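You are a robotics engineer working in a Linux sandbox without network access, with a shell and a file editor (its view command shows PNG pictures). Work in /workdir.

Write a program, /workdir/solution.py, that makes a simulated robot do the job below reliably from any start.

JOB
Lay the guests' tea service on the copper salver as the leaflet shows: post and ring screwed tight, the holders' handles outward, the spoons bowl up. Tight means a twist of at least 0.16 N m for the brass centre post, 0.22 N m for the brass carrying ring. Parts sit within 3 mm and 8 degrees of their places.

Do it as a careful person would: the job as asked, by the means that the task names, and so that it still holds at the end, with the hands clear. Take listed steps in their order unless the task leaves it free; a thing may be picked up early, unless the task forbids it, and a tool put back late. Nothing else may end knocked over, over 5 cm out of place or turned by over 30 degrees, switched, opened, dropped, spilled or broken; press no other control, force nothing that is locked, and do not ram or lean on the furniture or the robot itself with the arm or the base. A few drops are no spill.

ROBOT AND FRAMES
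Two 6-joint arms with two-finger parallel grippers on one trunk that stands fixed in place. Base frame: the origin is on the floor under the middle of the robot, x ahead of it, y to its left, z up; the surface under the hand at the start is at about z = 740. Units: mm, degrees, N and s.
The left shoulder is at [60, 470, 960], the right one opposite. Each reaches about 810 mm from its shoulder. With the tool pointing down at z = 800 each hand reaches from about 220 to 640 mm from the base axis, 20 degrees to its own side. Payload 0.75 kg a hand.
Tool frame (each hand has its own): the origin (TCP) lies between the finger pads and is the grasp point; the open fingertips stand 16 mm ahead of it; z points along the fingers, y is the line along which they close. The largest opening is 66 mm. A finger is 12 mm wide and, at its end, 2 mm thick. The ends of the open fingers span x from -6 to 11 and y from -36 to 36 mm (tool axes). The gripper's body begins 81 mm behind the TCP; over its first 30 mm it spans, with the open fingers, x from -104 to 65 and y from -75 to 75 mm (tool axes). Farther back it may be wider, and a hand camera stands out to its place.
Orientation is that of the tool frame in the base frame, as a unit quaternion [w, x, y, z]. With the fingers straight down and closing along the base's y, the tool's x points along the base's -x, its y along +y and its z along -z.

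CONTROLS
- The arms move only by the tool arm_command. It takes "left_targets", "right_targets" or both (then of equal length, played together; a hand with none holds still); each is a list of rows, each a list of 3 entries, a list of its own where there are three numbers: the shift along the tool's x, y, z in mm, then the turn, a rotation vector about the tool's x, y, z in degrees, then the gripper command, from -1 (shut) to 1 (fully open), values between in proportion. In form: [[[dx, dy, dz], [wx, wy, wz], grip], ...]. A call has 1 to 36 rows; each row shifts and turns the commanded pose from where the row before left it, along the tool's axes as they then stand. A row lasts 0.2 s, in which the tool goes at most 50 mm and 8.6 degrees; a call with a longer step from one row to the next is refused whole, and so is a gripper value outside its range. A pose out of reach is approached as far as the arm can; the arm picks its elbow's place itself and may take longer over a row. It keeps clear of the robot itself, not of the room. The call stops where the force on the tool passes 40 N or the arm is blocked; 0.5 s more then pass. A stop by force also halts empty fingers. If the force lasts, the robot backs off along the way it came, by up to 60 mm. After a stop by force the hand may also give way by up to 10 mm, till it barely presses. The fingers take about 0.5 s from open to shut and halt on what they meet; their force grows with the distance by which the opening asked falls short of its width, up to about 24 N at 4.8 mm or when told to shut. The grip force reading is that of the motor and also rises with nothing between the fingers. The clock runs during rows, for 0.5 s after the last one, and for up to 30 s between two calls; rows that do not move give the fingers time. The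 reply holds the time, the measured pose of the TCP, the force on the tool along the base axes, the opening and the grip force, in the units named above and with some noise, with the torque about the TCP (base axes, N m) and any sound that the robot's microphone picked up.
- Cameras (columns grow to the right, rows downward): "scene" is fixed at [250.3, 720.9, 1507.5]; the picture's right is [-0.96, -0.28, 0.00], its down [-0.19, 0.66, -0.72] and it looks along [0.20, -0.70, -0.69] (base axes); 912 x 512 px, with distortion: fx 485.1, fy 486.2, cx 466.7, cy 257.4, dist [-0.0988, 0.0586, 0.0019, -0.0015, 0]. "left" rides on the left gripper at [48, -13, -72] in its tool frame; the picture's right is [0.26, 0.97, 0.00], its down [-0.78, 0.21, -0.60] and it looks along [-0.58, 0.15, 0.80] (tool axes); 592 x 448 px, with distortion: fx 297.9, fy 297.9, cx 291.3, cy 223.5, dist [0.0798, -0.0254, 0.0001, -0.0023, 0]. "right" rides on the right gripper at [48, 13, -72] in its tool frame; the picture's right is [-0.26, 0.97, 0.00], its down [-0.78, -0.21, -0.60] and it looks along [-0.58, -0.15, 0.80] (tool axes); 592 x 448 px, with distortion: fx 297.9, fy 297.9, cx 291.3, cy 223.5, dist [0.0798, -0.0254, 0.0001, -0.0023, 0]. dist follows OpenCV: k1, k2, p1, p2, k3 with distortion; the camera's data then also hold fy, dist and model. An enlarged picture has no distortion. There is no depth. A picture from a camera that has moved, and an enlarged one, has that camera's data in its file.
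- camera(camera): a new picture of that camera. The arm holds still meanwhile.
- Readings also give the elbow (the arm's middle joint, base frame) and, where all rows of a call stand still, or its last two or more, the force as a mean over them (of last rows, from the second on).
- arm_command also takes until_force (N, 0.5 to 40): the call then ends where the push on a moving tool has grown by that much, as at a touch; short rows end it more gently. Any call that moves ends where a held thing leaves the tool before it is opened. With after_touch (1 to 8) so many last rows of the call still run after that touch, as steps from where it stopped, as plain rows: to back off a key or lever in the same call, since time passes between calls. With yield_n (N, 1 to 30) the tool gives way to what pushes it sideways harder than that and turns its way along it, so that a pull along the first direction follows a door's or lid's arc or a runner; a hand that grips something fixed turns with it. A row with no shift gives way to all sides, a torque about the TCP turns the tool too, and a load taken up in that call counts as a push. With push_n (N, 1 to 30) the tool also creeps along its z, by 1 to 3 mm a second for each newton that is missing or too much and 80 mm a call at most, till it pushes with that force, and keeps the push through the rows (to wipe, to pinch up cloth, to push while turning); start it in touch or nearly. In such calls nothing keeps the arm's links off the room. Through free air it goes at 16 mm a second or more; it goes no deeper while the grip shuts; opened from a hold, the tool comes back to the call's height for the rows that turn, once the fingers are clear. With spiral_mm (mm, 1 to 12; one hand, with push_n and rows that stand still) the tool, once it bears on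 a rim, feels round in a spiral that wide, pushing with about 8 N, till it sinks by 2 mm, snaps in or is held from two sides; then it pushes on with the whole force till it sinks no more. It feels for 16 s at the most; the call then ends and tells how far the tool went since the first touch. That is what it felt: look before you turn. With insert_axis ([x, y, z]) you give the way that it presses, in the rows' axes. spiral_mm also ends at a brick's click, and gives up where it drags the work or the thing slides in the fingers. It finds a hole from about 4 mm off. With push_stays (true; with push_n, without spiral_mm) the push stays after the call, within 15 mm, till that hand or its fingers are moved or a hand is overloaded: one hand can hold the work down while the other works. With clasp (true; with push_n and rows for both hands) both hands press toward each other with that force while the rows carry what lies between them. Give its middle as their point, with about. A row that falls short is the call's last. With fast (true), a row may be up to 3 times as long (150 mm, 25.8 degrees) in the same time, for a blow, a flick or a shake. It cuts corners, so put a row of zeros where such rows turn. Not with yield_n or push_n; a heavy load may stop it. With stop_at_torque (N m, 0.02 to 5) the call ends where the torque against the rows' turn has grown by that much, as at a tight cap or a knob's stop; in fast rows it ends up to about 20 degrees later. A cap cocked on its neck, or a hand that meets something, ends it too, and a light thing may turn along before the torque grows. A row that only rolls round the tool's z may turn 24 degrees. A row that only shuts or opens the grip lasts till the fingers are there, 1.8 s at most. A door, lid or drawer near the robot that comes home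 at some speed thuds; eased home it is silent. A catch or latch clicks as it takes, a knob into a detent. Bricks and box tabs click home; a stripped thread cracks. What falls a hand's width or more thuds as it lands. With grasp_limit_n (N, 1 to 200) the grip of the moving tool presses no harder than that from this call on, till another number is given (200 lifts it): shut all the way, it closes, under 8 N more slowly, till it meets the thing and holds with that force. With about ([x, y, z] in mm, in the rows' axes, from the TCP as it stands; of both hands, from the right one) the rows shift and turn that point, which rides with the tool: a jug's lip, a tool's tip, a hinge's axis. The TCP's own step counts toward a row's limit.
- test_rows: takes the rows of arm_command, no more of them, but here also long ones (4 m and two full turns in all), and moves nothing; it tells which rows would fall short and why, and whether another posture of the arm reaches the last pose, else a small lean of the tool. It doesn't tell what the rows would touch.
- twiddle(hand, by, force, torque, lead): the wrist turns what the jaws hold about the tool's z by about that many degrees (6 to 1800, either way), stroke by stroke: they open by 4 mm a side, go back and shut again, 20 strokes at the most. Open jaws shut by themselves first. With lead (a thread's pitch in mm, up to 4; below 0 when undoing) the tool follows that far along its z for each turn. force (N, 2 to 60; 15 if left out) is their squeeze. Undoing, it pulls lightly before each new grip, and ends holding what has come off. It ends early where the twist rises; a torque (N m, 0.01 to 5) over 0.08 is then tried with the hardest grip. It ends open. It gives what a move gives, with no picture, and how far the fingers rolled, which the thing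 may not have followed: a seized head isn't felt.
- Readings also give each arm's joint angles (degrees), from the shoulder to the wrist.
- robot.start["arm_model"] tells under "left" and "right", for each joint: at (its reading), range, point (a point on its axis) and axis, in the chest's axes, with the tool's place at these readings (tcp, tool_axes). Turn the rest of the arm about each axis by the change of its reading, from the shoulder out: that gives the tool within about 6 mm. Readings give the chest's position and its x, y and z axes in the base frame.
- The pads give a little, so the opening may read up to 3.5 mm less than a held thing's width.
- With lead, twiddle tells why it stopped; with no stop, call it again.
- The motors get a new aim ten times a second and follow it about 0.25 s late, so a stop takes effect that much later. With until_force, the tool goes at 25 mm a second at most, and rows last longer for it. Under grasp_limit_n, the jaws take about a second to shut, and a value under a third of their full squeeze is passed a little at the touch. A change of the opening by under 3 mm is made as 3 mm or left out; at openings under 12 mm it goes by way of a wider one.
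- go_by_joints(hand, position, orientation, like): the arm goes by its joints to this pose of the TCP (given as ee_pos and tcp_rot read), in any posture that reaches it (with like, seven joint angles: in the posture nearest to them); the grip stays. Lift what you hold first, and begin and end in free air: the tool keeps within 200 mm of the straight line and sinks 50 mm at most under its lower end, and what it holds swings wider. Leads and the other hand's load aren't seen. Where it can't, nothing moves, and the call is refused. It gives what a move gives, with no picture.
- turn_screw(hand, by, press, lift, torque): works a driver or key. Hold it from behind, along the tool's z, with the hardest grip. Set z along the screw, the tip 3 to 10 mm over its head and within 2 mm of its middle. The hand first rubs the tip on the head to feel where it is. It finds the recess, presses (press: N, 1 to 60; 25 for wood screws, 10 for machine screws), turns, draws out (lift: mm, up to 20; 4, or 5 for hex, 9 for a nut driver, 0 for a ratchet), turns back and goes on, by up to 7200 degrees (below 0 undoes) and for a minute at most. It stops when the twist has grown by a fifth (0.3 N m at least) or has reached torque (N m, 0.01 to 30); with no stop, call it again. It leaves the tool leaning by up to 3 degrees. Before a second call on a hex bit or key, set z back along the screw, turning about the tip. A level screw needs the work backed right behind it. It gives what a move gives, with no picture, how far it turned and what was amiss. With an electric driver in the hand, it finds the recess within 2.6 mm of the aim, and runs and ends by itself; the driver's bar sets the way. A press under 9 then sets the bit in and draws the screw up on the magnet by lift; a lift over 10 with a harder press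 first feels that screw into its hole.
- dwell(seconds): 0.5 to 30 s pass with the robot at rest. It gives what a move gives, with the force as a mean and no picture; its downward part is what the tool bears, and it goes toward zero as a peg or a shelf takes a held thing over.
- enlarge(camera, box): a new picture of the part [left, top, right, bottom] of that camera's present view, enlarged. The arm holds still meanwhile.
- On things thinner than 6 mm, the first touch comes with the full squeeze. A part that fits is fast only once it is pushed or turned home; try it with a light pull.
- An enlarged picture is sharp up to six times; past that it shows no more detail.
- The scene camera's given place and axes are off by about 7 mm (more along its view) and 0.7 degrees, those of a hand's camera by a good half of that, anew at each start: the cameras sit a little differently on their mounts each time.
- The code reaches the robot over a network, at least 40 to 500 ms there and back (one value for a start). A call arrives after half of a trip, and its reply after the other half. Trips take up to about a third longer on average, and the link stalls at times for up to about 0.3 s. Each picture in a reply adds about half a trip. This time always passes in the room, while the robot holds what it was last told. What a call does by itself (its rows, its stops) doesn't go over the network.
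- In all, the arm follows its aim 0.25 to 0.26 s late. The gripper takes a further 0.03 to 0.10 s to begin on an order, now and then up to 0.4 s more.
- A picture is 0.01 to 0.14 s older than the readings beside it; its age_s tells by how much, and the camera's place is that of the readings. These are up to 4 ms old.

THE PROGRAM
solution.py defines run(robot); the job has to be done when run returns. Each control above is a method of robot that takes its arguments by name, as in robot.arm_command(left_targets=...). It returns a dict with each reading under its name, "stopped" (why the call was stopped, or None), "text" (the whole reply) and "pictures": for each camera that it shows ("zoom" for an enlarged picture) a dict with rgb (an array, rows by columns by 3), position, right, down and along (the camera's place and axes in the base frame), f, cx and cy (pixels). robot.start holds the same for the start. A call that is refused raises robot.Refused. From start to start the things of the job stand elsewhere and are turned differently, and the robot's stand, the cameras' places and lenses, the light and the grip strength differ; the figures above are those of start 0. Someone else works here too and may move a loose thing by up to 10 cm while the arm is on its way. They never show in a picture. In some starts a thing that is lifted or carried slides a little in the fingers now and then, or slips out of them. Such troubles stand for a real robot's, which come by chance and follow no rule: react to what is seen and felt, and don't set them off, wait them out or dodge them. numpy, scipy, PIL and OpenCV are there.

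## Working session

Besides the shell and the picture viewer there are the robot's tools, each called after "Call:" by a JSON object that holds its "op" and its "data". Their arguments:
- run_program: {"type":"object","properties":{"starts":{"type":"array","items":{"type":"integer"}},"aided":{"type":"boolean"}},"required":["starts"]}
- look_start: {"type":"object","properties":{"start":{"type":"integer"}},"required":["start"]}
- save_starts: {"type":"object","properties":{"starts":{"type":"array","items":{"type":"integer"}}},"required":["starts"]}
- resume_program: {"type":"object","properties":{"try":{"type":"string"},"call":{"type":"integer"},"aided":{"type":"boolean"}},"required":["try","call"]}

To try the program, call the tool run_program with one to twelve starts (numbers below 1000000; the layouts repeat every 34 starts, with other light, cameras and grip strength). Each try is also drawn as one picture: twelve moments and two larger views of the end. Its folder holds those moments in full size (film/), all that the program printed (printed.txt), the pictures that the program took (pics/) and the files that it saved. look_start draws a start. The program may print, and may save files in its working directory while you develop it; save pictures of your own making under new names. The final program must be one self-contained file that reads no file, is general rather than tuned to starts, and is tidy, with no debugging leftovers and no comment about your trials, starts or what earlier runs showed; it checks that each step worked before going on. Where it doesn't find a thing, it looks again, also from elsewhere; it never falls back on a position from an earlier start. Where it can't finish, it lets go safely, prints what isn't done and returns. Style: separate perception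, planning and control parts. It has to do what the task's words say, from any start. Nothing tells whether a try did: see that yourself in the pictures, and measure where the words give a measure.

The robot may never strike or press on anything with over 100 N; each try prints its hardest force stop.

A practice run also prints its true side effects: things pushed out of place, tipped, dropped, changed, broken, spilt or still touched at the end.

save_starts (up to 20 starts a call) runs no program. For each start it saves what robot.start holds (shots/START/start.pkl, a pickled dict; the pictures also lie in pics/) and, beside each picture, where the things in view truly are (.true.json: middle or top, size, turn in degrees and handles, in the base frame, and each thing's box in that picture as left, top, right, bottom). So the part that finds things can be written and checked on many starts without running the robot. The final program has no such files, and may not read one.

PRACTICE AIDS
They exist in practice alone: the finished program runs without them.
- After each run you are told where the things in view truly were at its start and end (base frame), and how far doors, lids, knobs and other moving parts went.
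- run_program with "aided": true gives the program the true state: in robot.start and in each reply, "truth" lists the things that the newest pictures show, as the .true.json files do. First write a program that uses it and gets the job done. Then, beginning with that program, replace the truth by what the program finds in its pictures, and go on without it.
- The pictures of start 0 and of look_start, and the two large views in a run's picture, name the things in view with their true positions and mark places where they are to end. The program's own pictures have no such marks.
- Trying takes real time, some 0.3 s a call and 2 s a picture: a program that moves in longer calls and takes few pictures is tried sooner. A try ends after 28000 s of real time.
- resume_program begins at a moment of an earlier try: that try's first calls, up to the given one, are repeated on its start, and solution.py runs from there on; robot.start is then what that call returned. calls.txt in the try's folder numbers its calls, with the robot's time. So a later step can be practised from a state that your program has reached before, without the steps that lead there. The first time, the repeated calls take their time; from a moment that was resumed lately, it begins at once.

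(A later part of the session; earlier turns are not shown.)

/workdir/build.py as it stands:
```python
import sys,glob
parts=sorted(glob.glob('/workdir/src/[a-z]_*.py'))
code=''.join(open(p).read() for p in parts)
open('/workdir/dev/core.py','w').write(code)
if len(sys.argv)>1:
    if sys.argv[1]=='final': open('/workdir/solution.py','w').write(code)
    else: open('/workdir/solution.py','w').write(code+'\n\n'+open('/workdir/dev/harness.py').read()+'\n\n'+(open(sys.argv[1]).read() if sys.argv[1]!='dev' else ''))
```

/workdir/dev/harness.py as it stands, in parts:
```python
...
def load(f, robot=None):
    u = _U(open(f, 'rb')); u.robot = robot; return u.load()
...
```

Call:
{"op": "run_program", "data": {"starts": [81,82,83,84,85,86]}}

```text
start 81: the program ran to its end; ended at 1943 s after 1027 calls; force stops 0; side effects: none; picture: runs/042_start81/film.png
truly, at the start (base frame, mm): copper service salver middle [385.0, 170.0, 774.0], turned -90.0 degrees; copper sugar dish middle [242.0, -30.0, 769.0], turned 76.0 degrees; copper glass holder middle [266.0, 377.0, 774.0], turned 90.0 degrees; blue-rimmed tea glass middle [264.0, 602.0, 765.0], turned 176.0 degrees; copper glass lid middle [260.0, -164.0, 770.0], turned -61.0 degrees; guest spoon middle [527.0, 35.0, 804.0], turned -90.0 degrees; copper glass holder middle [352.0, 377.0, 774.0], turned 90.0 degrees; blue-rimmed tea glass middle [352.0, 485.0, 795.0], turned -90.0 degrees; copper glass lid middle [352.0, -148.0, 770.0], turned -90.0 degrees; guest spoon middle [527.0, -7.0, 804.0], turned -90.0 degrees; copper glass holder middle [438.0, 377.0, 774.0], turned 90.0 degrees; blue-rimmed tea glass middle [438.0, 485.0, 795.0], turned -90.0 degrees; copper glass lid middle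 [438.0, -148.0, 770.0], turned -90.0 degrees; guest spoon middle [527.0, -49.0, 804.0], turned -90.0 degrees; copper glass holder middle [524.0, 377.0, 774.0], turned 90.0 degrees; blue-rimmed tea glass middle [638.0, 466.0, 765.0], turned 90.0 degrees
truly, at the end (base frame, mm): copper service salver middle [386.0, 170.0, 774.0], turned -90.0 degrees; copper sugar dish middle [386.0, 169.0, 861.0], turned -167.0 degrees; copper glass holder middle [295.0, 170.0, 778.0], turned 179.0 degrees; blue-rimmed tea glass middle [387.0, 249.0, 811.0], turned -64.0 degrees; copper glass lid middle [466.0, 169.0, 866.0], turned -88.0 degrees; guest spoon middle [323.0, 237.0, 808.0], turned -72.0 degrees; copper glass holder middle [387.0, 261.0, 778.0], turned 91.0 degrees; blue-rimmed tea glass middle [386.0, 90.0, 811.0], turned -118.0 degrees; copper glass lid middle [387.0, 250.0, 866.0], turned 164.0 degrees; guest spoon middle [452.0, 236.0, 808.0], turned -110.0 degrees; copper glass holder middle [478.0, 169.0, 778.0], turned 0.0 degrees; blue-rimmed tea glass middle [466.0, 169.0, 811.0], turned 164.0 degrees; copper glass lid middle [386.0, 91.0, 866.0], turned -45.0 degrees; guest spoon middle [455.0, 102.0, 808.0], turned -97.0 degrees; copper glass holder middle [385.0, 77.0, 778.0], turned -91.0 degrees; blue-rimmed tea glass middle [307.0, 169.0, 811.0], turned 99.0 degrees

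start 82: the program ran to its end; ended at 2520 s after 1500 calls; force stops 0; side effects: none; picture: runs/042_start82/film.png
truly, at the start (base frame, mm): copper service salver middle [485.0, 70.0, 774.0], turned -90.0 degrees; copper sugar dish middle [352.0, -148.0, 769.0], turned 164.0 degrees; copper glass holder middle [366.0, 277.0, 774.0], turned 90.0 degrees; blue-rimmed tea glass middle [325.0, 473.0, 783.0], turned -91.0 degrees; copper glass lid middle [321.0, -252.0, 766.0], turned -149.0 degrees; guest spoon middle [627.0, -65.0, 804.0], turned -90.0 degrees; copper glass holder middle [452.0, 277.0, 774.0], turned 90.0 degrees; blue-rimmed tea glass middle [452.0, 385.0, 795.0], turned -90.0 degrees; copper glass lid middle [452.0, -248.0, 770.0], turned -90.0 degrees; guest spoon middle [627.0, -107.0, 804.0], turned -90.0 degrees; copper glass holder middle [538.0, 277.0, 774.0], turned 90.0 degrees; blue-rimmed tea glass middle [538.0, 385.0, 795.0], turned -90.0 degrees; copper glass lid middle [538.0, -248.0, 770.0], turned -90.0 degrees; guest spoon middle [627.0, -149.0, 804.0], turned -90.0 degrees; copper glass holder middle [624.0, 277.0, 774.0], turned 90.0 degrees; blue-rimmed tea glass middle [624.0, 385.0, 795.0], turned -90.0 degrees
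truly, at the end (base frame, mm): copper service salver middle [455.0, 90.0, 774.0], turned -88.0 degrees; copper sugar dish middle [455.0, 91.0, 861.0], turned -78.0 degrees; copper glass holder middle [363.0, 87.0, 778.0], turned -177.0 degrees; blue-rimmed tea glass middle [536.0, 93.0, 811.0], turned 104.0 degrees; copper glass lid middle [458.0, 10.0, 866.0], turned 63.0 degrees; guest spoon middle [520.0, 159.0, 808.0], turned 72.0 degrees; copper glass holder middle [460.0, -2.0, 778.0], turned -87.0 degrees; blue-rimmed tea glass middle [450.0, 171.0, 811.0], turned -94.0 degrees; copper glass lid middle [374.0, 86.0, 866.0], turned -147.0 degrees; guest spoon middle [386.0, 154.0, 808.0], turned 17.0 degrees; copper glass holder middle [451.0, 182.0, 778.0], turned 93.0 degrees; blue-rimmed tea glass middle [374.0, 87.0, 811.0], turned 159.0 degrees; copper glass lid middle [535.0, 94.0, 866.0], turned -125.0 degrees; guest spoon middle [522.0, 27.0, 808.0], turned -87.0 degrees; copper glass holder middle [547.0, 94.0, 778.0], turned 4.0 degrees; blue-rimmed tea glass middle [459.0, 10.0, 811.0], turned -136.0 degrees

start 83: the program ran to its end; ended at 2860 s after 1291 calls; force stops 0; side effects: none; picture: runs/042_start83/film.png
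truly, at the start (base frame, mm): copper service salver middle [535.0, 170.0, 774.0], turned -90.0 degrees; copper sugar dish middle [433.0, -35.0, 769.0], turned -90.0 degrees; copper glass holder middle [404.0, 363.0, 774.0], turned 120.0 degrees; blue-rimmed tea glass middle [377.0, 618.0, 765.0], turned -1.0 degrees; copper glass lid middle [362.0, -119.0, 764.0], turned 0.0 degrees; guest spoon middle [677.0, 35.0, 804.0], turned -90.0 degrees; copper glass holder middle [502.0, 377.0, 774.0], turned 90.0 degrees; blue-rimmed tea glass middle [502.0, 485.0, 795.0], turned -90.0 degrees; copper glass lid middle [502.0, -148.0, 770.0], turned -90.0 degrees; guest spoon middle [677.0, -7.0, 804.0], turned -90.0 degrees; copper glass holder middle [588.0, 377.0, 774.0], turned 90.0 degrees; blue-rimmed tea glass middle [588.0, 485.0, 795.0], turned -90.0 degrees; copper glass lid middle [472.0, -235.0, 758.0], turned 123.0 degrees; guest spoon middle [677.0, -49.0, 804.0], turned -90.0 degrees; copper glass holder middle [674.0, 377.0, 774.0], turned 90.0 degrees; blue-rimmed tea glass middle [674.0, 485.0, 795.0], turned -90.0 degrees
truly, at the end (base frame, mm): copper service salver middle [509.0, 181.0, 774.0], turned -86.0 degrees; copper sugar dish middle [509.0, 181.0, 861.0], turned 154.0 degrees; copper glass holder middle [515.0, 90.0, 778.0], turned -86.0 degrees; blue-rimmed tea glass middle [430.0, 175.0, 811.0], turned -162.0 degrees; copper glass lid middle [590.0, 186.0, 866.0], turned -41.0 degrees; guest spoon middle [579.0, 116.0, 808.0], turned -11.0 degrees; copper glass holder middle [503.0, 273.0, 778.0], turned 94.0 degrees; blue-rimmed tea glass middle [589.0, 187.0, 811.0], turned -130.0 degrees; copper glass lid middle [504.0, 260.0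, 866.0], turned 71.0 degrees; guest spoon middle [437.0, 243.0, 808.0], turned 2.0 degrees; copper glass holder middle [418.0, 174.0, 778.0], turned -174.0 degrees; blue-rimmed tea glass middle [514.0, 101.0, 811.0], turned 65.0 degrees; copper glass lid middle [514.0, 101.0, 866.0], turned 68.0 degrees; guest spoon middle [574.0, 252.0, 808.0], turned -83.0 degrees; copper glass holder middle [601.0, 187.0, 778.0], turned 3.0 degrees; blue-rimmed tea glass middle [504.0, 261.0, 811.0], turned 178.0 degrees

start 84: the program ran to its end; ended at 1690 s after 981 calls; force stops 0; side effects: none; picture: runs/042_start84/film.png
truly, at the start (base frame, mm): copper service salver middle [385.0, 170.0, 774.0], turned -90.0 degrees; copper sugar dish middle [236.0, -56.0, 769.0], turned -174.0 degrees; copper glass holder middle [266.0, 377.0, 774.0], turned 90.0 degrees; blue-rimmed tea glass middle [280.0, 614.0, 765.0], turned 175.0 degrees; copper glass lid middle [251.0, -165.0, 770.0], turned -19.0 degrees; guest spoon middle [527.0, 35.0, 804.0], turned -90.0 degrees; copper glass holder middle [352.0, 377.0, 774.0], turned 90.0 degrees; blue-rimmed tea glass middle [352.0, 485.0, 795.0], turned -90.0 degrees; copper glass lid middle [344.0, -241.0, 758.0], turned 71.0 degrees; guest spoon middle [527.0, -7.0, 804.0], turned -90.0 degrees; copper glass holder middle [438.0, 377.0, 774.0], turned 90.0 degrees; blue-rimmed tea glass middle [438.0, 485.0, 795.0], turned -90.0 degrees; copper glass lid middle [438.0, -148.0, 770.0], turned -90.0 degrees; guest spoon middle [527.0, -49.0, 804.0], turned -90.0 degrees; copper glass holder middle [524.0, 377.0, 774.0], turned 90.0 degrees; blue-rimmed tea glass middle [524.0, 485.0, 795.0], turned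 -90.0 degrees
truly, at the end (base frame, mm): copper service salver middle [387.0, 168.0, 774.0], turned -91.0 degrees; copper sugar dish middle [387.0, 168.0, 861.0], turned 64.0 degrees; copper glass holder middle [296.0, 169.0, 778.0], turned 179.0 degrees; blue-rimmed tea glass middle [308.0, 168.0, 811.0], turned 106.0 degrees; copper glass lid middle [467.0, 167.0, 866.0], turned -27.0 degrees; guest spoon middle [319.0, 235.0, 808.0], turned -73.0 degrees; copper glass holder middle [389.0, 261.0, 778.0], turned 90.0 degrees; blue-rimmed tea glass middle [389.0, 248.0, 811.0], turned -32.0 degrees; copper glass lid middle [308.0, 167.0, 866.0], turned -125.0 degrees; guest spoon middle [452.0, 235.0, 808.0], turned -111.0 degrees; copper glass holder middle [386.0, 77.0, 778.0], turned -91.0 degrees; blue-rimmed tea glass middle [467.0, 168.0, 811.0], turned -107.0 degrees; copper glass lid middle [389.0, 248.0, 866.0], turned 173.0 degrees; guest spoon middle [450.0, 101.0, 808.0], turned -92.0 degrees; copper glass holder middle [478.0, 167.0, 778.0], turned -1.0 degrees; blue-rimmed tea glass middle [387.0, 88.0, 811.0], turned 80.0 degrees

start 85: the program ran to its end; ended at 1851 s after 1049 calls; force stops 0; side effects: none; picture: runs/042_start85/film.png
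truly, at the start (base frame, mm): copper service salver middle [385.0, 120.0, 774.0], turned -90.0 degrees; copper sugar dish middle [283.0, -85.0, 769.0], turned -90.0 degrees; copper glass holder middle [247.0, 305.0, 774.0], turned -22.0 degrees; blue-rimmed tea glass middle [233.0, 516.0, 783.0], turned 99.0 degrees; copper glass lid middle [222.0, -227.0, 766.0], turned -44.0 degrees; guest spoon middle [527.0, -15.0, 804.0], turned -90.0 degrees; copper glass holder middle [352.0, 327.0, 774.0], turned 90.0 degrees; blue-rimmed tea glass middle [352.0, 435.0, 795.0], turned -90.0 degrees; copper glass lid middle [352.0, -198.0, 770.0], turned -90.0 degrees; guest spoon middle [527.0, -57.0, 804.0], turned -90.0 degrees; copper glass holder middle [438.0, 327.0, 774.0], turned 90.0 degrees; blue-rimmed tea glass middle [438.0, 435.0, 795.0], turned -90.0 degrees; copper glass lid middle [414.0, -290.0, 758.0], turned 67.0 degrees; guest spoon middle [527.0, -99.0, 804.0], turned -90.0 degrees; copper glass holder middle [524.0, 327.0, 774.0], turned 90.0 degrees; blue-rimmed tea glass middle [524.0, 435.0, 795.0], turned -90.0 degrees
truly, at the end (base frame, mm): copper service salver middle [389.0, 116.0, 774.0], turned -90.0 degrees; copper sugar dish middle [389.0, 116.0, 861.0], turned 98.0 degrees; copper glass holder middle [388.0, 24.0, 778.0], turned -90.0 degrees; blue-rimmed tea glass middle [389.0, 198.0, 811.0], turned 137.0 degrees; copper glass lid middle [468.0, 114.0, 866.0], turned -148.0 degrees; guest spoon middle [458.0, 182.0, 808.0], turned -103.0 degrees; copper glass holder middle [481.0, 116.0, 778.0], turned 0.0 degrees; blue-rimmed tea glass middle [308.0, 115.0, 811.0], turned 127.0 degrees; copper glass lid middle [308.0, 115.0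, 866.0], turned -158.0 degrees; guest spoon middle [323.0, 182.0, 808.0], turned -14.0 degrees; copper glass holder middle [297.0, 116.0, 778.0], turned 180.0 degrees; blue-rimmed tea glass middle [388.0, 36.0, 811.0], turned -167.0 degrees; copper glass lid middle [388.0, 197.0, 866.0], turned 66.0 degrees; guest spoon middle [454.0, 50.0, 808.0], turned -75.0 degrees; copper glass holder middle [389.0, 208.0, 778.0], turned 90.0 degrees; blue-rimmed tea glass middle [468.0, 115.0, 811.0], turned 20.0 degrees

start 86: the program ran to its end; ended at 1857 s after 1072 calls; force stops 0; side effects: none; picture: runs/042_start86/film.png
truly, at the start (base frame, mm): copper service salver middle [435.0, 70.0, 774.0], turned -90.0 degrees; copper sugar dish middle [333.0, -135.0, 769.0], turned -90.0 degrees; copper glass holder middle [316.0, 277.0, 774.0], turned 90.0 degrees; blue-rimmed tea glass middle [289.0, 514.0, 765.0], turned 0.0 degrees; copper glass lid middle [337.0, -225.0, 770.0], turned 169.0 degrees; guest spoon middle [577.0, -65.0, 804.0], turned -90.0 degrees; copper glass holder middle [402.0, 277.0, 774.0], turned 90.0 degrees; blue-rimmed tea glass middle [402.0, 385.0, 795.0], turned -90.0 degrees; copper glass lid middle [371.0, -334.0, 758.0], turned -100.0 degrees; guest spoon middle [577.0, -107.0, 804.0], turned -90.0 degrees; copper glass holder middle [488.0, 277.0, 774.0], turned 90.0 degrees; blue-rimmed tea glass middle [488.0, 385.0, 795.0], turned -90.0 degrees; copper glass lid middle [474.0, -329.0, 758.0], turned 74.0 degrees; guest spoon middle [577.0, -149.0, 804.0], turned -90.0 degrees; copper glass holder middle [574.0, 277.0, 774.0], turned 90.0 degrees; blue-rimmed tea glass middle [574.0, 385.0, 795.0],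 turned -90.0 degrees
truly, at the end (base frame, mm): copper service salver middle [412.0, 94.0, 774.0], turned -86.0 degrees; copper sugar dish middle [412.0, 95.0, 861.0], turned -27.0 degrees; copper glass holder middle [320.0, 88.0, 778.0], turned -176.0 degrees; blue-rimmed tea glass middle [406.0, 174.0, 811.0], turned 125.0 degrees; copper glass lid middle [417.0, 15.0, 866.0], turned 60.0 degrees; guest spoon middle [474.0, 165.0, 808.0], turned -101.0 degrees; copper glass holder middle [405.0, 186.0, 778.0], turned 93.0 degrees; blue-rimmed tea glass middle [416.0, 15.0, 811.0], turned -43.0 degrees; copper glass lid middle [406.0, 175.0, 866.0], turned 2.0 degrees; guest spoon middle [341.0, 157.0, 808.0], turned -148.0 degrees; copper glass holder middle [417.0, 3.0, 778.0], turned -84.0 degrees; blue-rimmed tea glass middle [332.0, 88.0, 811.0], turned 25.0 degrees; copper glass lid middle [492.0, 101.0, 866.0], turned 26.0 degrees; guest spoon middle [486.0, 32.0, 808.0], turned -92.0 degrees; copper glass holder middle [503.0, 100.0, 778.0], turned 0.0 degrees; blue-rimmed tea glass middle [491.0, 100.0, 811.0], turned 132.0 degrees
```

```bash
cd /workdir && for s in 81 82 83 84 85 86; do echo "== $s"; grep -E "SETBACK|Not done|laid|Traceback" runs/042_start$s/out.txt | cut -c1-130 | uniq -f3 -c | head -20; done
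```

```text
== 81
      1 [566 948s 98c] SETBACK the glass doesn't sit in its place
      1 The service is laid.
== 82
      1 [265 438s 62c] SETBACK the right arm was stopped: stopped in row 3 (right hand): the held thing left the tool; the commanded pose 
      1 [615 899s 88c] SETBACK the holder doesn't sit in its place
      1 The service is laid.
== 83
      1 [746 1496s 136c] SETBACK the right arm was stopped: stopped in row 5 (right hand): the held thing left the tool; the commanded pos
      1 [855 1734s 155c] SETBACK the fingers didn't close on the spoon
      2 [859 1748s 158c] SETBACK there is no grip on the spoon
      2 [873 1785s 163c] SETBACK the fingers didn't close on the spoon
      1 The service is laid.
== 84
      1 [520 780s 79c] SETBACK the glass isn't where it was
      1 The service is laid.
== 85
      1 [458 704s 59c] SETBACK the left arm was stopped: stopped in row 5 (left hand): the held thing left the tool; the commanded pose is
      1 [497 783s 68c] SETBACK the holder isn't where it was
      1 The service is laid.
== 86
      1 [499 718s 66c] SETBACK the holder doesn't sit in its place
      1 The service is laid.
```

```bash
cd /workdir; ls shots | head -3; python3 - <<'EOF'
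import json,glob
f=sorted(glob.glob('/workdir/shots/*/pics/*scene*.true.json'))[0]; d=json.load(open(f))
d=d if isinstance(d,list) else d.get('things',d)
for t in d:
    if 'spoon' in str(t) or 'salver' in str(t): print(str(t)[:500])
EOF
```

```text
0
1
10
{'name': 'copper service salver', 'centre': [485.0, 70.0, 774.0], 'size': [252.0, 252.0, 44.0], 'yaw': -90.0, 'tilt': 0, 'foot_top_z': [752.0, 796.0], 'box': [380, 240, 501, 332]}
{'name': 'guest spoon', 'centre': [627.0, -65.0, 804.0], 'size': [19.0, 5.0, 105.0], 'yaw': -90.0, 'tilt': 4, 'foot_top_z': [752.0, 857.0], 'box': [396, 198, 400, 224]}
{'name': 'guest spoon', 'centre': [627.0, -107.0, 804.0], 'size': [19.0, 5.0, 105.0], 'yaw': -90.0, 'tilt': 4, 'foot_top_z': [752.0, 857.0], 'box': [403, 187, 407, 213]}
{'name': 'guest spoon', 'centre': [627.0, -149.0, 804.0], 'size': [19.0, 5.0, 105.0], 'yaw': -90.0, 'tilt': 4, 'foot_top_z': [752.0, 857.0], 'box': [410, 177, 413, 202]}
```

```bash
cd /workdir && diff -rq src src_042; python3 build.py final && wc -l solution.py && python3 -c "import ast;ast.parse(open('solution.py').read())" && grep -nE "open\(|pickle|truth|imwrite|out\.txt" solution.py | head; tail -60 solution.py
```

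```text
2649 solution.py
                continue
            matches = measure(self.world, self.world.views, thing)
            if presence(matches) > SEEN:
                thing.place = self.world.place_of(thing, slack)
            elif presence(matches) < ABSENT and matches[:, 1].sum() > 80:
                gone.append(thing)
        self.lose(gone)

    def due(self):
        """The kinds and the names of the places that are still to be done, in the leaflet's order."""
        sitting = {(thing.kind, thing.place) for thing in self.world.things if thing.tight or thing.kind not in TIGHT}
        steps = [(kind, place.name) for kind in KINDS for place in places_for(self.world, kind)]
        return [step for step in steps if step not in sitting]

    def lay(self):
        """Works through the leaflet, and starts a step anew where it goes wrong.

        The salver is inspected at the end, and more strictly before the holders are filled.
        """
        tries, unchecked = collections.Counter(), None
        while self.due() or unchecked:
            kind, name = (self.due() or [(None, None)])[0]
            tries[kind, name] += 1
            if tries[kind, name] > MOST_TRIES:
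                return
            try:
                self.recover()
                while self.uncalibrated:
                    self.find_salver(self.uncalibrated[0])
                if self.traces or kind and not self.candidates(kind, name):
                    self.search()
                if kind is None or kind is GLASS and unchecked is HOLDER:
                    self.inspect(0.9 if kind else 1.25)
                    unchecked = None
                elif tries[SALVER] < MOST_PULLS and (pull := plan_pull(self.world)):
                    tries[SALVER] += 1
                    self.draw_salver(*pull)
                elif (kind, name) in self.due():
                    unchecked = kind
                    self.fill(kind, name)
            except MISHAPS as mishap:
                print(f"Setback: {mishap}.")

    def finish(self):
        """Leaves the hands empty and clear."""
        for _ in range(3):
            try:
                self.recover()
                self.park(self.arm)
                return
            except MISHAPS as mishap:
                print(f"Setback: {mishap}.")


def run(robot):
    job = Job(robot)
    job.lay()
    job.finish()
    undone = collections.Counter(kind.name for kind, _ in job.due())
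    print("Not done: " + ", ".join(f"{count} x {name}" for name, count in undone.items()) if undone else "The service is laid.")
```

Call:
{"op": "run_program", "data": {"starts": [87,88,89,90,91,92]}}

```text
start 87: the program ran to its end; ended at 1790 s after 1024 calls; force stops 0; side effects: none; picture: runs/043_start87/film.png
truly, at the start (base frame, mm): copper service salver middle [435.0, 170.0, 774.0], turned -90.0 degrees; copper sugar dish middle [377.0, -26.0, 769.0], turned 89.0 degrees; copper glass holder middle [316.0, 377.0, 774.0], turned 90.0 degrees; blue-rimmed tea glass middle [316.0, 485.0, 795.0], turned -90.0 degrees; copper glass lid middle [265.0, -141.0, 765.0], turned -97.0 degrees; guest spoon middle [577.0, 35.0, 804.0], turned -90.0 degrees; copper glass holder middle [402.0, 377.0, 774.0], turned 90.0 degrees; blue-rimmed tea glass middle [402.0, 485.0, 795.0], turned -90.0 degrees; copper glass lid middle [348.0, -154.0, 770.0], turned -12.0 degrees; guest spoon middle [577.0, -7.0, 804.0], turned -90.0 degrees; copper glass holder middle [488.0, 377.0, 774.0], turned 90.0 degrees; blue-rimmed tea glass middle [488.0, 485.0, 795.0], turned -90.0 degrees; copper glass lid middle [495.0, -227.0, 758.0], turned 17.0 degrees; guest spoon middle [577.0, -49.0, 804.0], turned -90.0 degrees; copper glass holder middle [574.0, 377.0, 774.0], turned 90.0 degrees; blue-rimmed tea glass middle [574.0, 485.0, 795.0], turned -90.0 degrees
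truly, at the end (base frame, mm): copper service salver middle [439.0, 170.0, 774.0], turned -90.0 degrees; copper sugar dish middle [439.0, 169.0, 861.0], turned -75.0 degrees; copper glass holder middle [347.0, 170.0, 778.0], turned -180.0 degrees; blue-rimmed tea glass middle [439.0, 249.0, 811.0], turned 24.0 degrees; copper glass lid middle [438.0, 90.0, 866.0], turned 111.0 degrees; guest spoon middle [370.0, 236.0, 808.0], turned -73.0 degrees; copper glass holder middle [530.0, 169.0, 778.0], turned 0.0 degrees; blue-rimmed tea glass middle [359.0, 170.0, 811.0], turned -112.0 degrees; copper glass lid middle [518.0, 169.0, 866.0], turned -36.0 degrees; guest spoon middle [508.0, 235.0, 808.0], turned -108.0 degrees; copper glass holder middle [438.0, 78.0, 778.0], turned -90.0 degrees; blue-rimmed tea glass middle [438.0, 89.0, 811.0], turned -173.0 degrees; copper glass lid middle [440.0, 248.0, 866.0], turned -76.0 degrees; guest spoon middle [372.0, 105.0, 808.0], turned -167.0 degrees; copper glass holder middle [439.0, 261.0, 778.0], turned 90.0 degrees; blue-rimmed tea glass middle [518.0, 169.0, 811.0], turned -98.0 degrees
The service is laid.

start 88: the program ran to its end; ended at 1817 s after 1025 calls; force stops 0; side effects: none; picture: runs/043_start88/film.png
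truly, at the start (base frame, mm): copper service salver middle [385.0, 70.0, 774.0], turned -90.0 degrees; copper sugar dish middle [265.0, -121.0, 769.0], turned 64.0 degrees; copper glass holder middle [266.0, 277.0, 774.0], turned 90.0 degrees; blue-rimmed tea glass middle [237.0, 460.0, 783.0], turned 117.0 degrees; copper glass lid middle [246.0, -238.0, 770.0], turned 47.0 degrees; guest spoon middle [527.0, -65.0, 804.0], turned -90.0 degrees; copper glass holder middle [352.0, 277.0, 774.0], turned 90.0 degrees; blue-rimmed tea glass middle [352.0, 385.0, 795.0], turned -90.0 degrees; copper glass lid middle [352.0, -248.0, 770.0], turned -90.0 degrees; guest spoon middle [527.0, -107.0, 804.0], turned -90.0 degrees; copper glass holder middle [438.0, 277.0, 774.0], turned 90.0 degrees; blue-rimmed tea glass middle [438.0, 385.0, 795.0], turned -90.0 degrees; copper glass lid middle [438.0, -248.0, 770.0], turned -90.0 degrees; guest spoon middle [527.0, -149.0, 804.0], turned -90.0 degrees; copper glass holder middle [524.0, 277.0, 774.0], turned 90.0 degrees; blue-rimmed tea glass middle [524.0, 385.0, 795.0], turned -90.0 degrees
truly, at the end (base frame, mm): copper service salver middle [389.0, 72.0, 774.0], turned -90.0 degrees; copper sugar dish middle [390.0, 72.0, 861.0], turned -16.0 degrees; copper glass holder middle [388.0, -19.0, 778.0], turned -91.0 degrees; blue-rimmed tea glass middle [390.0, 152.0, 811.0], turned 170.0 degrees; copper glass lid middle [390.0, 152.0, 866.0], turned -126.0 degrees; guest spoon middle [454.0, 139.0, 808.0], turned -103.0 degrees; copper glass holder middle [391.0, 164.0, 778.0], turned 88.0 degrees; blue-rimmed tea glass middle [388.0, -7.0, 811.0], turned -105.0 degrees; copper glass lid middle [388.0, -7.0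, 866.0], turned 150.0 degrees; guest spoon middle [321.0, 141.0, 808.0], turned -134.0 degrees; copper glass holder middle [481.0, 72.0, 778.0], turned 1.0 degrees; blue-rimmed tea glass middle [310.0, 72.0, 811.0], turned -142.0 degrees; copper glass lid middle [471.0, 73.0, 866.0], turned -135.0 degrees; guest spoon middle [320.0, 6.0, 808.0], turned -92.0 degrees; copper glass holder middle [298.0, 72.0, 778.0], turned 179.0 degrees; blue-rimmed tea glass middle [470.0, 72.0, 811.0], turned 37.0 degrees
Setback: the fingers didn't close on the ring.
Setback: the ring isn't where it was.
The service is laid.

start 89: the program ran to its end; ended at 1052 s after 432 calls; force stops 0; side effects: none; picture: runs/043_start89/film.png
truly, at the start (base frame, mm): copper service salver middle [485.0, 70.0, 774.0], turned -90.0 degrees; copper sugar dish middle [383.0, -135.0, 769.0], turned -90.0 degrees; copper glass holder middle [336.0, 254.0, 774.0], turned 96.0 degrees; blue-rimmed tea glass middle [349.0, 357.0, 795.0], turned 13.0 degrees; copper glass lid middle [366.0, -248.0, 770.0], turned -90.0 degrees; guest spoon middle [627.0, -65.0, 804.0], turned -90.0 degrees; copper glass holder middle [452.0, 277.0, 774.0], turned 90.0 degrees; blue-rimmed tea glass middle [452.0, 385.0, 795.0], turned -90.0 degrees; copper glass lid middle [571.0, -339.0, 758.0], turned -134.0 degrees; guest spoon middle [627.0, -107.0, 804.0], turned -90.0 degrees; copper glass holder middle [538.0, 277.0, 774.0], turned 90.0 degrees; blue-rimmed tea glass middle [659.0, 477.0, 783.0], turned 180.0 degrees; copper glass lid middle [456.0, -309.0, 765.0], turned 31.0 degrees; guest spoon middle [627.0, -149.0, 804.0], turned -90.0 degrees; copper glass holder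 middle [624.0, 277.0, 774.0], turned 90.0 degrees; blue-rimmed tea glass middle [624.0, 385.0, 795.0], turned -90.0 degrees
truly, at the end (base frame, mm): copper service salver middle [473.0, 80.0, 774.0], turned -87.0 degrees; copper sugar dish middle [473.0, 80.0, 861.0], turned 163.0 degrees; copper glass holder middle [336.0, 254.0, 774.0], turned 96.0 degrees; blue-rimmed tea glass middle [349.0, 357.0, 795.0], turned 13.0 degrees; copper glass lid middle [366.0, -248.0, 770.0], turned -90.0 degrees; guest spoon middle [627.0, -65.0, 804.0], turned -90.0 degrees; copper glass holder middle [452.0, 277.0, 774.0], turned 90.0 degrees; blue-rimmed tea glass middle [452.0, 385.0, 795.0], turned -90.0 degrees; copper glass lid middle [571.0, -339.0, 758.0], turned -134.0 degrees; guest spoon middle [627.0, -107.0, 804.0], turned -90.0 degrees; copper glass holder middle [538.0, 277.0, 774.0], turned 90.0 degrees; blue-rimmed tea glass middle [659.0, 477.0, 783.0], turned 180.0 degrees; copper glass lid middle [456.0, -310.0, 765.0], turned 32.0 degrees; guest spoon middle [627.0, -149.0, 804.0], turned -90.0 degrees; copper glass holder middle [624.0, 277.0, 774.0], turned 90.0 degrees; blue-rimmed tea glass middle [624.0, 385.0, 795.0], turned -90.0 degrees
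Setback: the left arm was stopped: stopped in row 1 (left hand): the held thing left the tool; the commanded pose is now the measured one.
Setback: the ring isn't where it was.
Setback: no ring is to be seen.
Setback: no ring is to be seen.
Setback: no ring is to be seen.
Setback: no ring is to be seen.
Setback: no ring is to be seen.
Setback: no ring is to be seen.
Setback: no ring is to be seen.
Setback: no ring is to be seen.
Setback: no ring is to be seen.
Not done: 1 x ring, 4 x holder, 4 x glass, 4 x lid, 4 x spoon

start 90: the program ran to its end; ended at 1749 s after 992 calls; force stops 0; side effects: none; picture: runs/043_start90/film.png
truly, at the start (base frame, mm): copper service salver middle [435.0, 170.0, 774.0], turned -90.0 degrees; copper sugar dish middle [333.0, -35.0, 769.0], turned -90.0 degrees; copper glass holder middle [316.0, 377.0, 774.0], turned 90.0 degrees; blue-rimmed tea glass middle [244.0, 597.0, 765.0], turned 20.0 degrees; copper glass lid middle [294.0, -177.0, 770.0], turned 120.0 degrees; guest spoon middle [577.0, 35.0, 804.0], turned -90.0 degrees; copper glass holder middle [402.0, 377.0, 774.0], turned 90.0 degrees; blue-rimmed tea glass middle [402.0, 485.0, 795.0], turned -90.0 degrees; copper glass lid middle [383.0, -244.0, 758.0], turned 68.0 degrees; guest spoon middle [577.0, -7.0, 804.0], turned -90.0 degrees; copper glass holder middle [488.0, 377.0, 774.0], turned 90.0 degrees; blue-rimmed tea glass middle [488.0, 485.0, 795.0], turned -90.0 degrees; copper glass lid middle [488.0, -148.0, 770.0], turned -90.0 degrees; guest spoon middle [577.0, -49.0, 804.0], turned -90.0 degrees; copper glass holder middle [574.0, 377.0, 774.0], turned 90.0 degrees; blue-rimmed tea glass middle [574.0, 485.0, 795.0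], turned -90.0 degrees
truly, at the end (base frame, mm): copper service salver middle [447.0, 164.0, 774.0], turned -91.0 degrees; copper sugar dish middle [447.0, 163.0, 861.0], turned 152.0 degrees; copper glass holder middle [539.0, 161.0, 778.0], turned -1.0 degrees; blue-rimmed tea glass middle [367.0, 165.0, 811.0], turned -44.0 degrees; copper glass lid middle [527.0, 161.0, 866.0], turned 96.0 degrees; guest spoon middle [380.0, 232.0, 808.0], turned -78.0 degrees; copper glass holder middle [450.0, 255.0, 778.0], turned 89.0 degrees; blue-rimmed tea glass middle [526.0, 162.0, 811.0], turned -37.0 degrees; copper glass lid middle [366.0, 166.0, 866.0], turned 0.0 degrees; guest spoon middle [513.0, 230.0, 808.0], turned -119.0 degrees; copper glass holder middle [355.0, 166.0, 778.0], turned 178.0 degrees; blue-rimmed tea glass middle [450.0, 243.0, 811.0], turned -1.0 degrees; copper glass lid middle [444.0, 84.0, 866.0], turned -91.0 degrees; guest spoon middle [515.0, 95.0, 808.0], turned -95.0 degrees; copper glass holder middle [443.0, 72.0, 778.0], turned -92.0 degrees; blue-rimmed tea glass middle [444.0, 84.0, 811.0], turned -177.0 degrees
The service is laid.

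start 91: the program ran to its end; ended at 2512 s after 1226 calls; force stops 0; side effects: none; picture: runs/043_start91/film.png
truly, at the start (base frame, mm): copper service salver middle [435.0, 20.0, 774.0], turned -90.0 degrees; copper sugar dish middle [303.0, -176.0, 769.0], turned 139.0 degrees; copper glass holder middle [316.0, 227.0, 774.0], turned 90.0 degrees; blue-rimmed tea glass middle [276.0, 411.0, 783.0], turned 111.0 degrees; copper glass lid middle [316.0, -298.0, 770.0], turned -90.0 degrees; guest spoon middle [577.0, -115.0, 804.0], turned -90.0 degrees; copper glass holder middle [402.0, 227.0, 774.0], turned 90.0 degrees; blue-rimmed tea glass middle [402.0, 335.0, 795.0], turned -90.0 degrees; copper glass lid middle [400.0, -378.0, 758.0], turned -35.0 degrees; guest spoon middle [577.0, -157.0, 804.0], turned -90.0 degrees; copper glass holder middle [488.0, 227.0, 774.0], turned 90.0 degrees; blue-rimmed tea glass middle [488.0, 335.0, 795.0], turned -90.0 degrees; copper glass lid middle [568.0, -376.0, 758.0], turned -3.0 degrees; guest spoon middle [577.0, -199.0, 804.0], turned -90.0 degrees; copper glass holder middle [574.0, 227.0, 774.0], turned 90.0 degrees; blue-rimmed tea glass middle [574.0, 335.0, 795.0], turned -90.0 degrees
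truly, at the end (base frame, mm): copper service salver middle [411.0, 45.0, 774.0], turned -89.0 degrees; copper sugar dish middle [411.0, 44.0, 861.0], turned 6.0 degrees; copper glass holder middle [413.0, -48.0, 778.0], turned -89.0 degrees; blue-rimmed tea glass middle [409.0, 124.0, 811.0], turned 21.0 degrees; copper glass lid middle [491.0, 45.0, 866.0], turned 105.0 degrees; guest spoon middle [473.0, 112.0, 808.0], turned -90.0 degrees; copper glass holder middle [320.0, 43.0, 778.0], turned -179.0 degrees; blue-rimmed tea glass middle [413.0, -35.0, 811.0], turned 158.0 degrees; copper glass lid middle [413.0, -36.0, 866.0], turned 102.0 degrees; guest spoon middle [476.0, -21.0, 808.0], turned -74.0 degrees; copper glass holder middle [408.0, 136.0, 778.0], turned 93.0 degrees; blue-rimmed tea glass middle [332.0, 44.0, 811.0], turned -4.0 degrees; copper glass lid middle [409.0, 124.0, 866.0], turned -55.0 degrees; guest spoon middle [341.0, 112.0, 808.0], turned -135.0 degrees; copper glass holder middle [503.0, 47.0, 778.0], turned 2.0 degrees; blue-rimmed tea glass middle [492.0, 46.0, 811.0], turned 28.0 degrees
Setback: the fingers didn't close on the holder.
Setback: the lid doesn't sit in its place.
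Setback: the lid doesn't sit in its place.
The service is laid.

start 92: the program ran to its end; ended at 2496 s after 1354 calls; force stops 0; side effects: none; picture: runs/043_start92/film.png
truly, at the start (base frame, mm): copper service salver middle [535.0, 170.0, 774.0], turned -90.0 degrees; copper sugar dish middle [400.0, -25.0, 769.0], turned 115.0 degrees; copper glass holder middle [416.0, 377.0, 774.0], turned 90.0 degrees; blue-rimmed tea glass middle [413.0, 564.0, 783.0], turned 18.0 degrees; copper glass lid middle [411.0, -138.0, 770.0], turned 155.0 degrees; guest spoon middle [677.0, 35.0, 804.0], turned -90.0 degrees; copper glass holder middle [502.0, 377.0, 774.0], turned 90.0 degrees; blue-rimmed tea glass middle [502.0, 485.0, 795.0], turned -90.0 degrees; copper glass lid middle [502.0, -148.0, 770.0], turned -90.0 degrees; guest spoon middle [677.0, -7.0, 804.0], turned -90.0 degrees; copper glass holder middle [588.0, 377.0, 774.0], turned 90.0 degrees; blue-rimmed tea glass middle [588.0, 485.0, 795.0], turned -90.0 degrees; copper glass lid middle [625.0, -241.0, 758.0], turned -174.0 degrees; guest spoon middle [677.0, -49.0, 804.0], turned -90.0 degrees; copper glass holder middle [674.0, 377.0, 774.0], turned 90.0 degrees; blue-rimmed tea glass middle [674.0, 485.0, 795.0], turned -90.0 degrees
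truly, at the end (base frame, mm): copper service salver middle [511.0, 180.0, 774.0], turned -87.0 degrees; copper sugar dish middle [511.0, 180.0, 861.0], turned -31.0 degrees; copper glass holder middle [505.0, 271.0, 778.0], turned 94.0 degrees; blue-rimmed tea glass middle [591.0, 184.0, 811.0], turned -114.0 degrees; copper glass lid middle [592.0, 184.0, 866.0], turned 135.0 degrees; guest spoon middle [581.0, 116.0, 808.0], turned -18.0 degrees; copper glass holder middle [515.0, 88.0, 778.0], turned -87.0 degrees; blue-rimmed tea glass middle [506.0, 260.0, 811.0], turned 42.0 degrees; copper glass lid middle [514.0, 100.0, 866.0], turned 5.0 degrees; guest spoon middle [444.0, 242.0, 808.0], turned 90.0 degrees; copper glass holder middle [602.0, 185.0, 778.0], turned 5.0 degrees; blue-rimmed tea glass middle [515.0, 99.0, 811.0], turned -11.0 degrees; copper glass lid middle [430.0, 176.0, 866.0], turned -179.0 degrees; guest spoon middle [574.0, 249.0, 808.0], turned 64.0 degrees; copper glass holder middle [419.0, 175.0, 778.0], turned -176.0 degrees; blue-rimmed tea glass middle [430.0, 176.0, 811.0], turned -65.0 degrees
Setback: the left arm was stopped: stopped in row 5 (left hand): the held thing left the tool; the commanded pose is now the measured one.
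Setback: the holder doesn't sit in its place.
Setback: the holder doesn't sit in its place.
The service is laid.
```

```bash
cd /workdir && ls runs/043_start89 runs/043_start89/film | head -40; ls runs/043_start89/pics | wc -l; cat runs/043_start89/printed.txt; tail -5 runs/043_start89/calls.txt | cut -c1-200
```

```text
runs/043_start89:
calls.txt
film
film.png
pics
printed.txt
solution.py

runs/043_start89/film:
00_0s.png
01_44s.png
02_71s.png
03_112s.png
04_175s.png
05_254s.png
06_313s.png
07_431s.png
08_537s.png
09_762s.png
10_920s.png
11_1052s.png
198
Setback: the left arm was stopped: stopped in row 1 (left hand): the held thing left the tool; the commanded pose is now the measured one.
Setback: the ring isn't where it was.
Setback: no ring is to be seen.
Setback: no ring is to be seen.
Setback: no ring is to be seen.
Setback: no ring is to be seen.
Setback: no ring is to be seen.
Setback: no ring is to be seen.
Setback: no ring is to be seen.
Setback: no ring is to be seen.
Setback: no ring is to be seen.
Not done: 1 x ring, 4 x holder, 4 x glass, 4 x lid, 4 x spoon
428 979.8 s enlarge
429 1011.4 s arm_command
430 1014.6 s arm_command
431 1015.0 s enlarge
432 1051.7 s arm_command
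```

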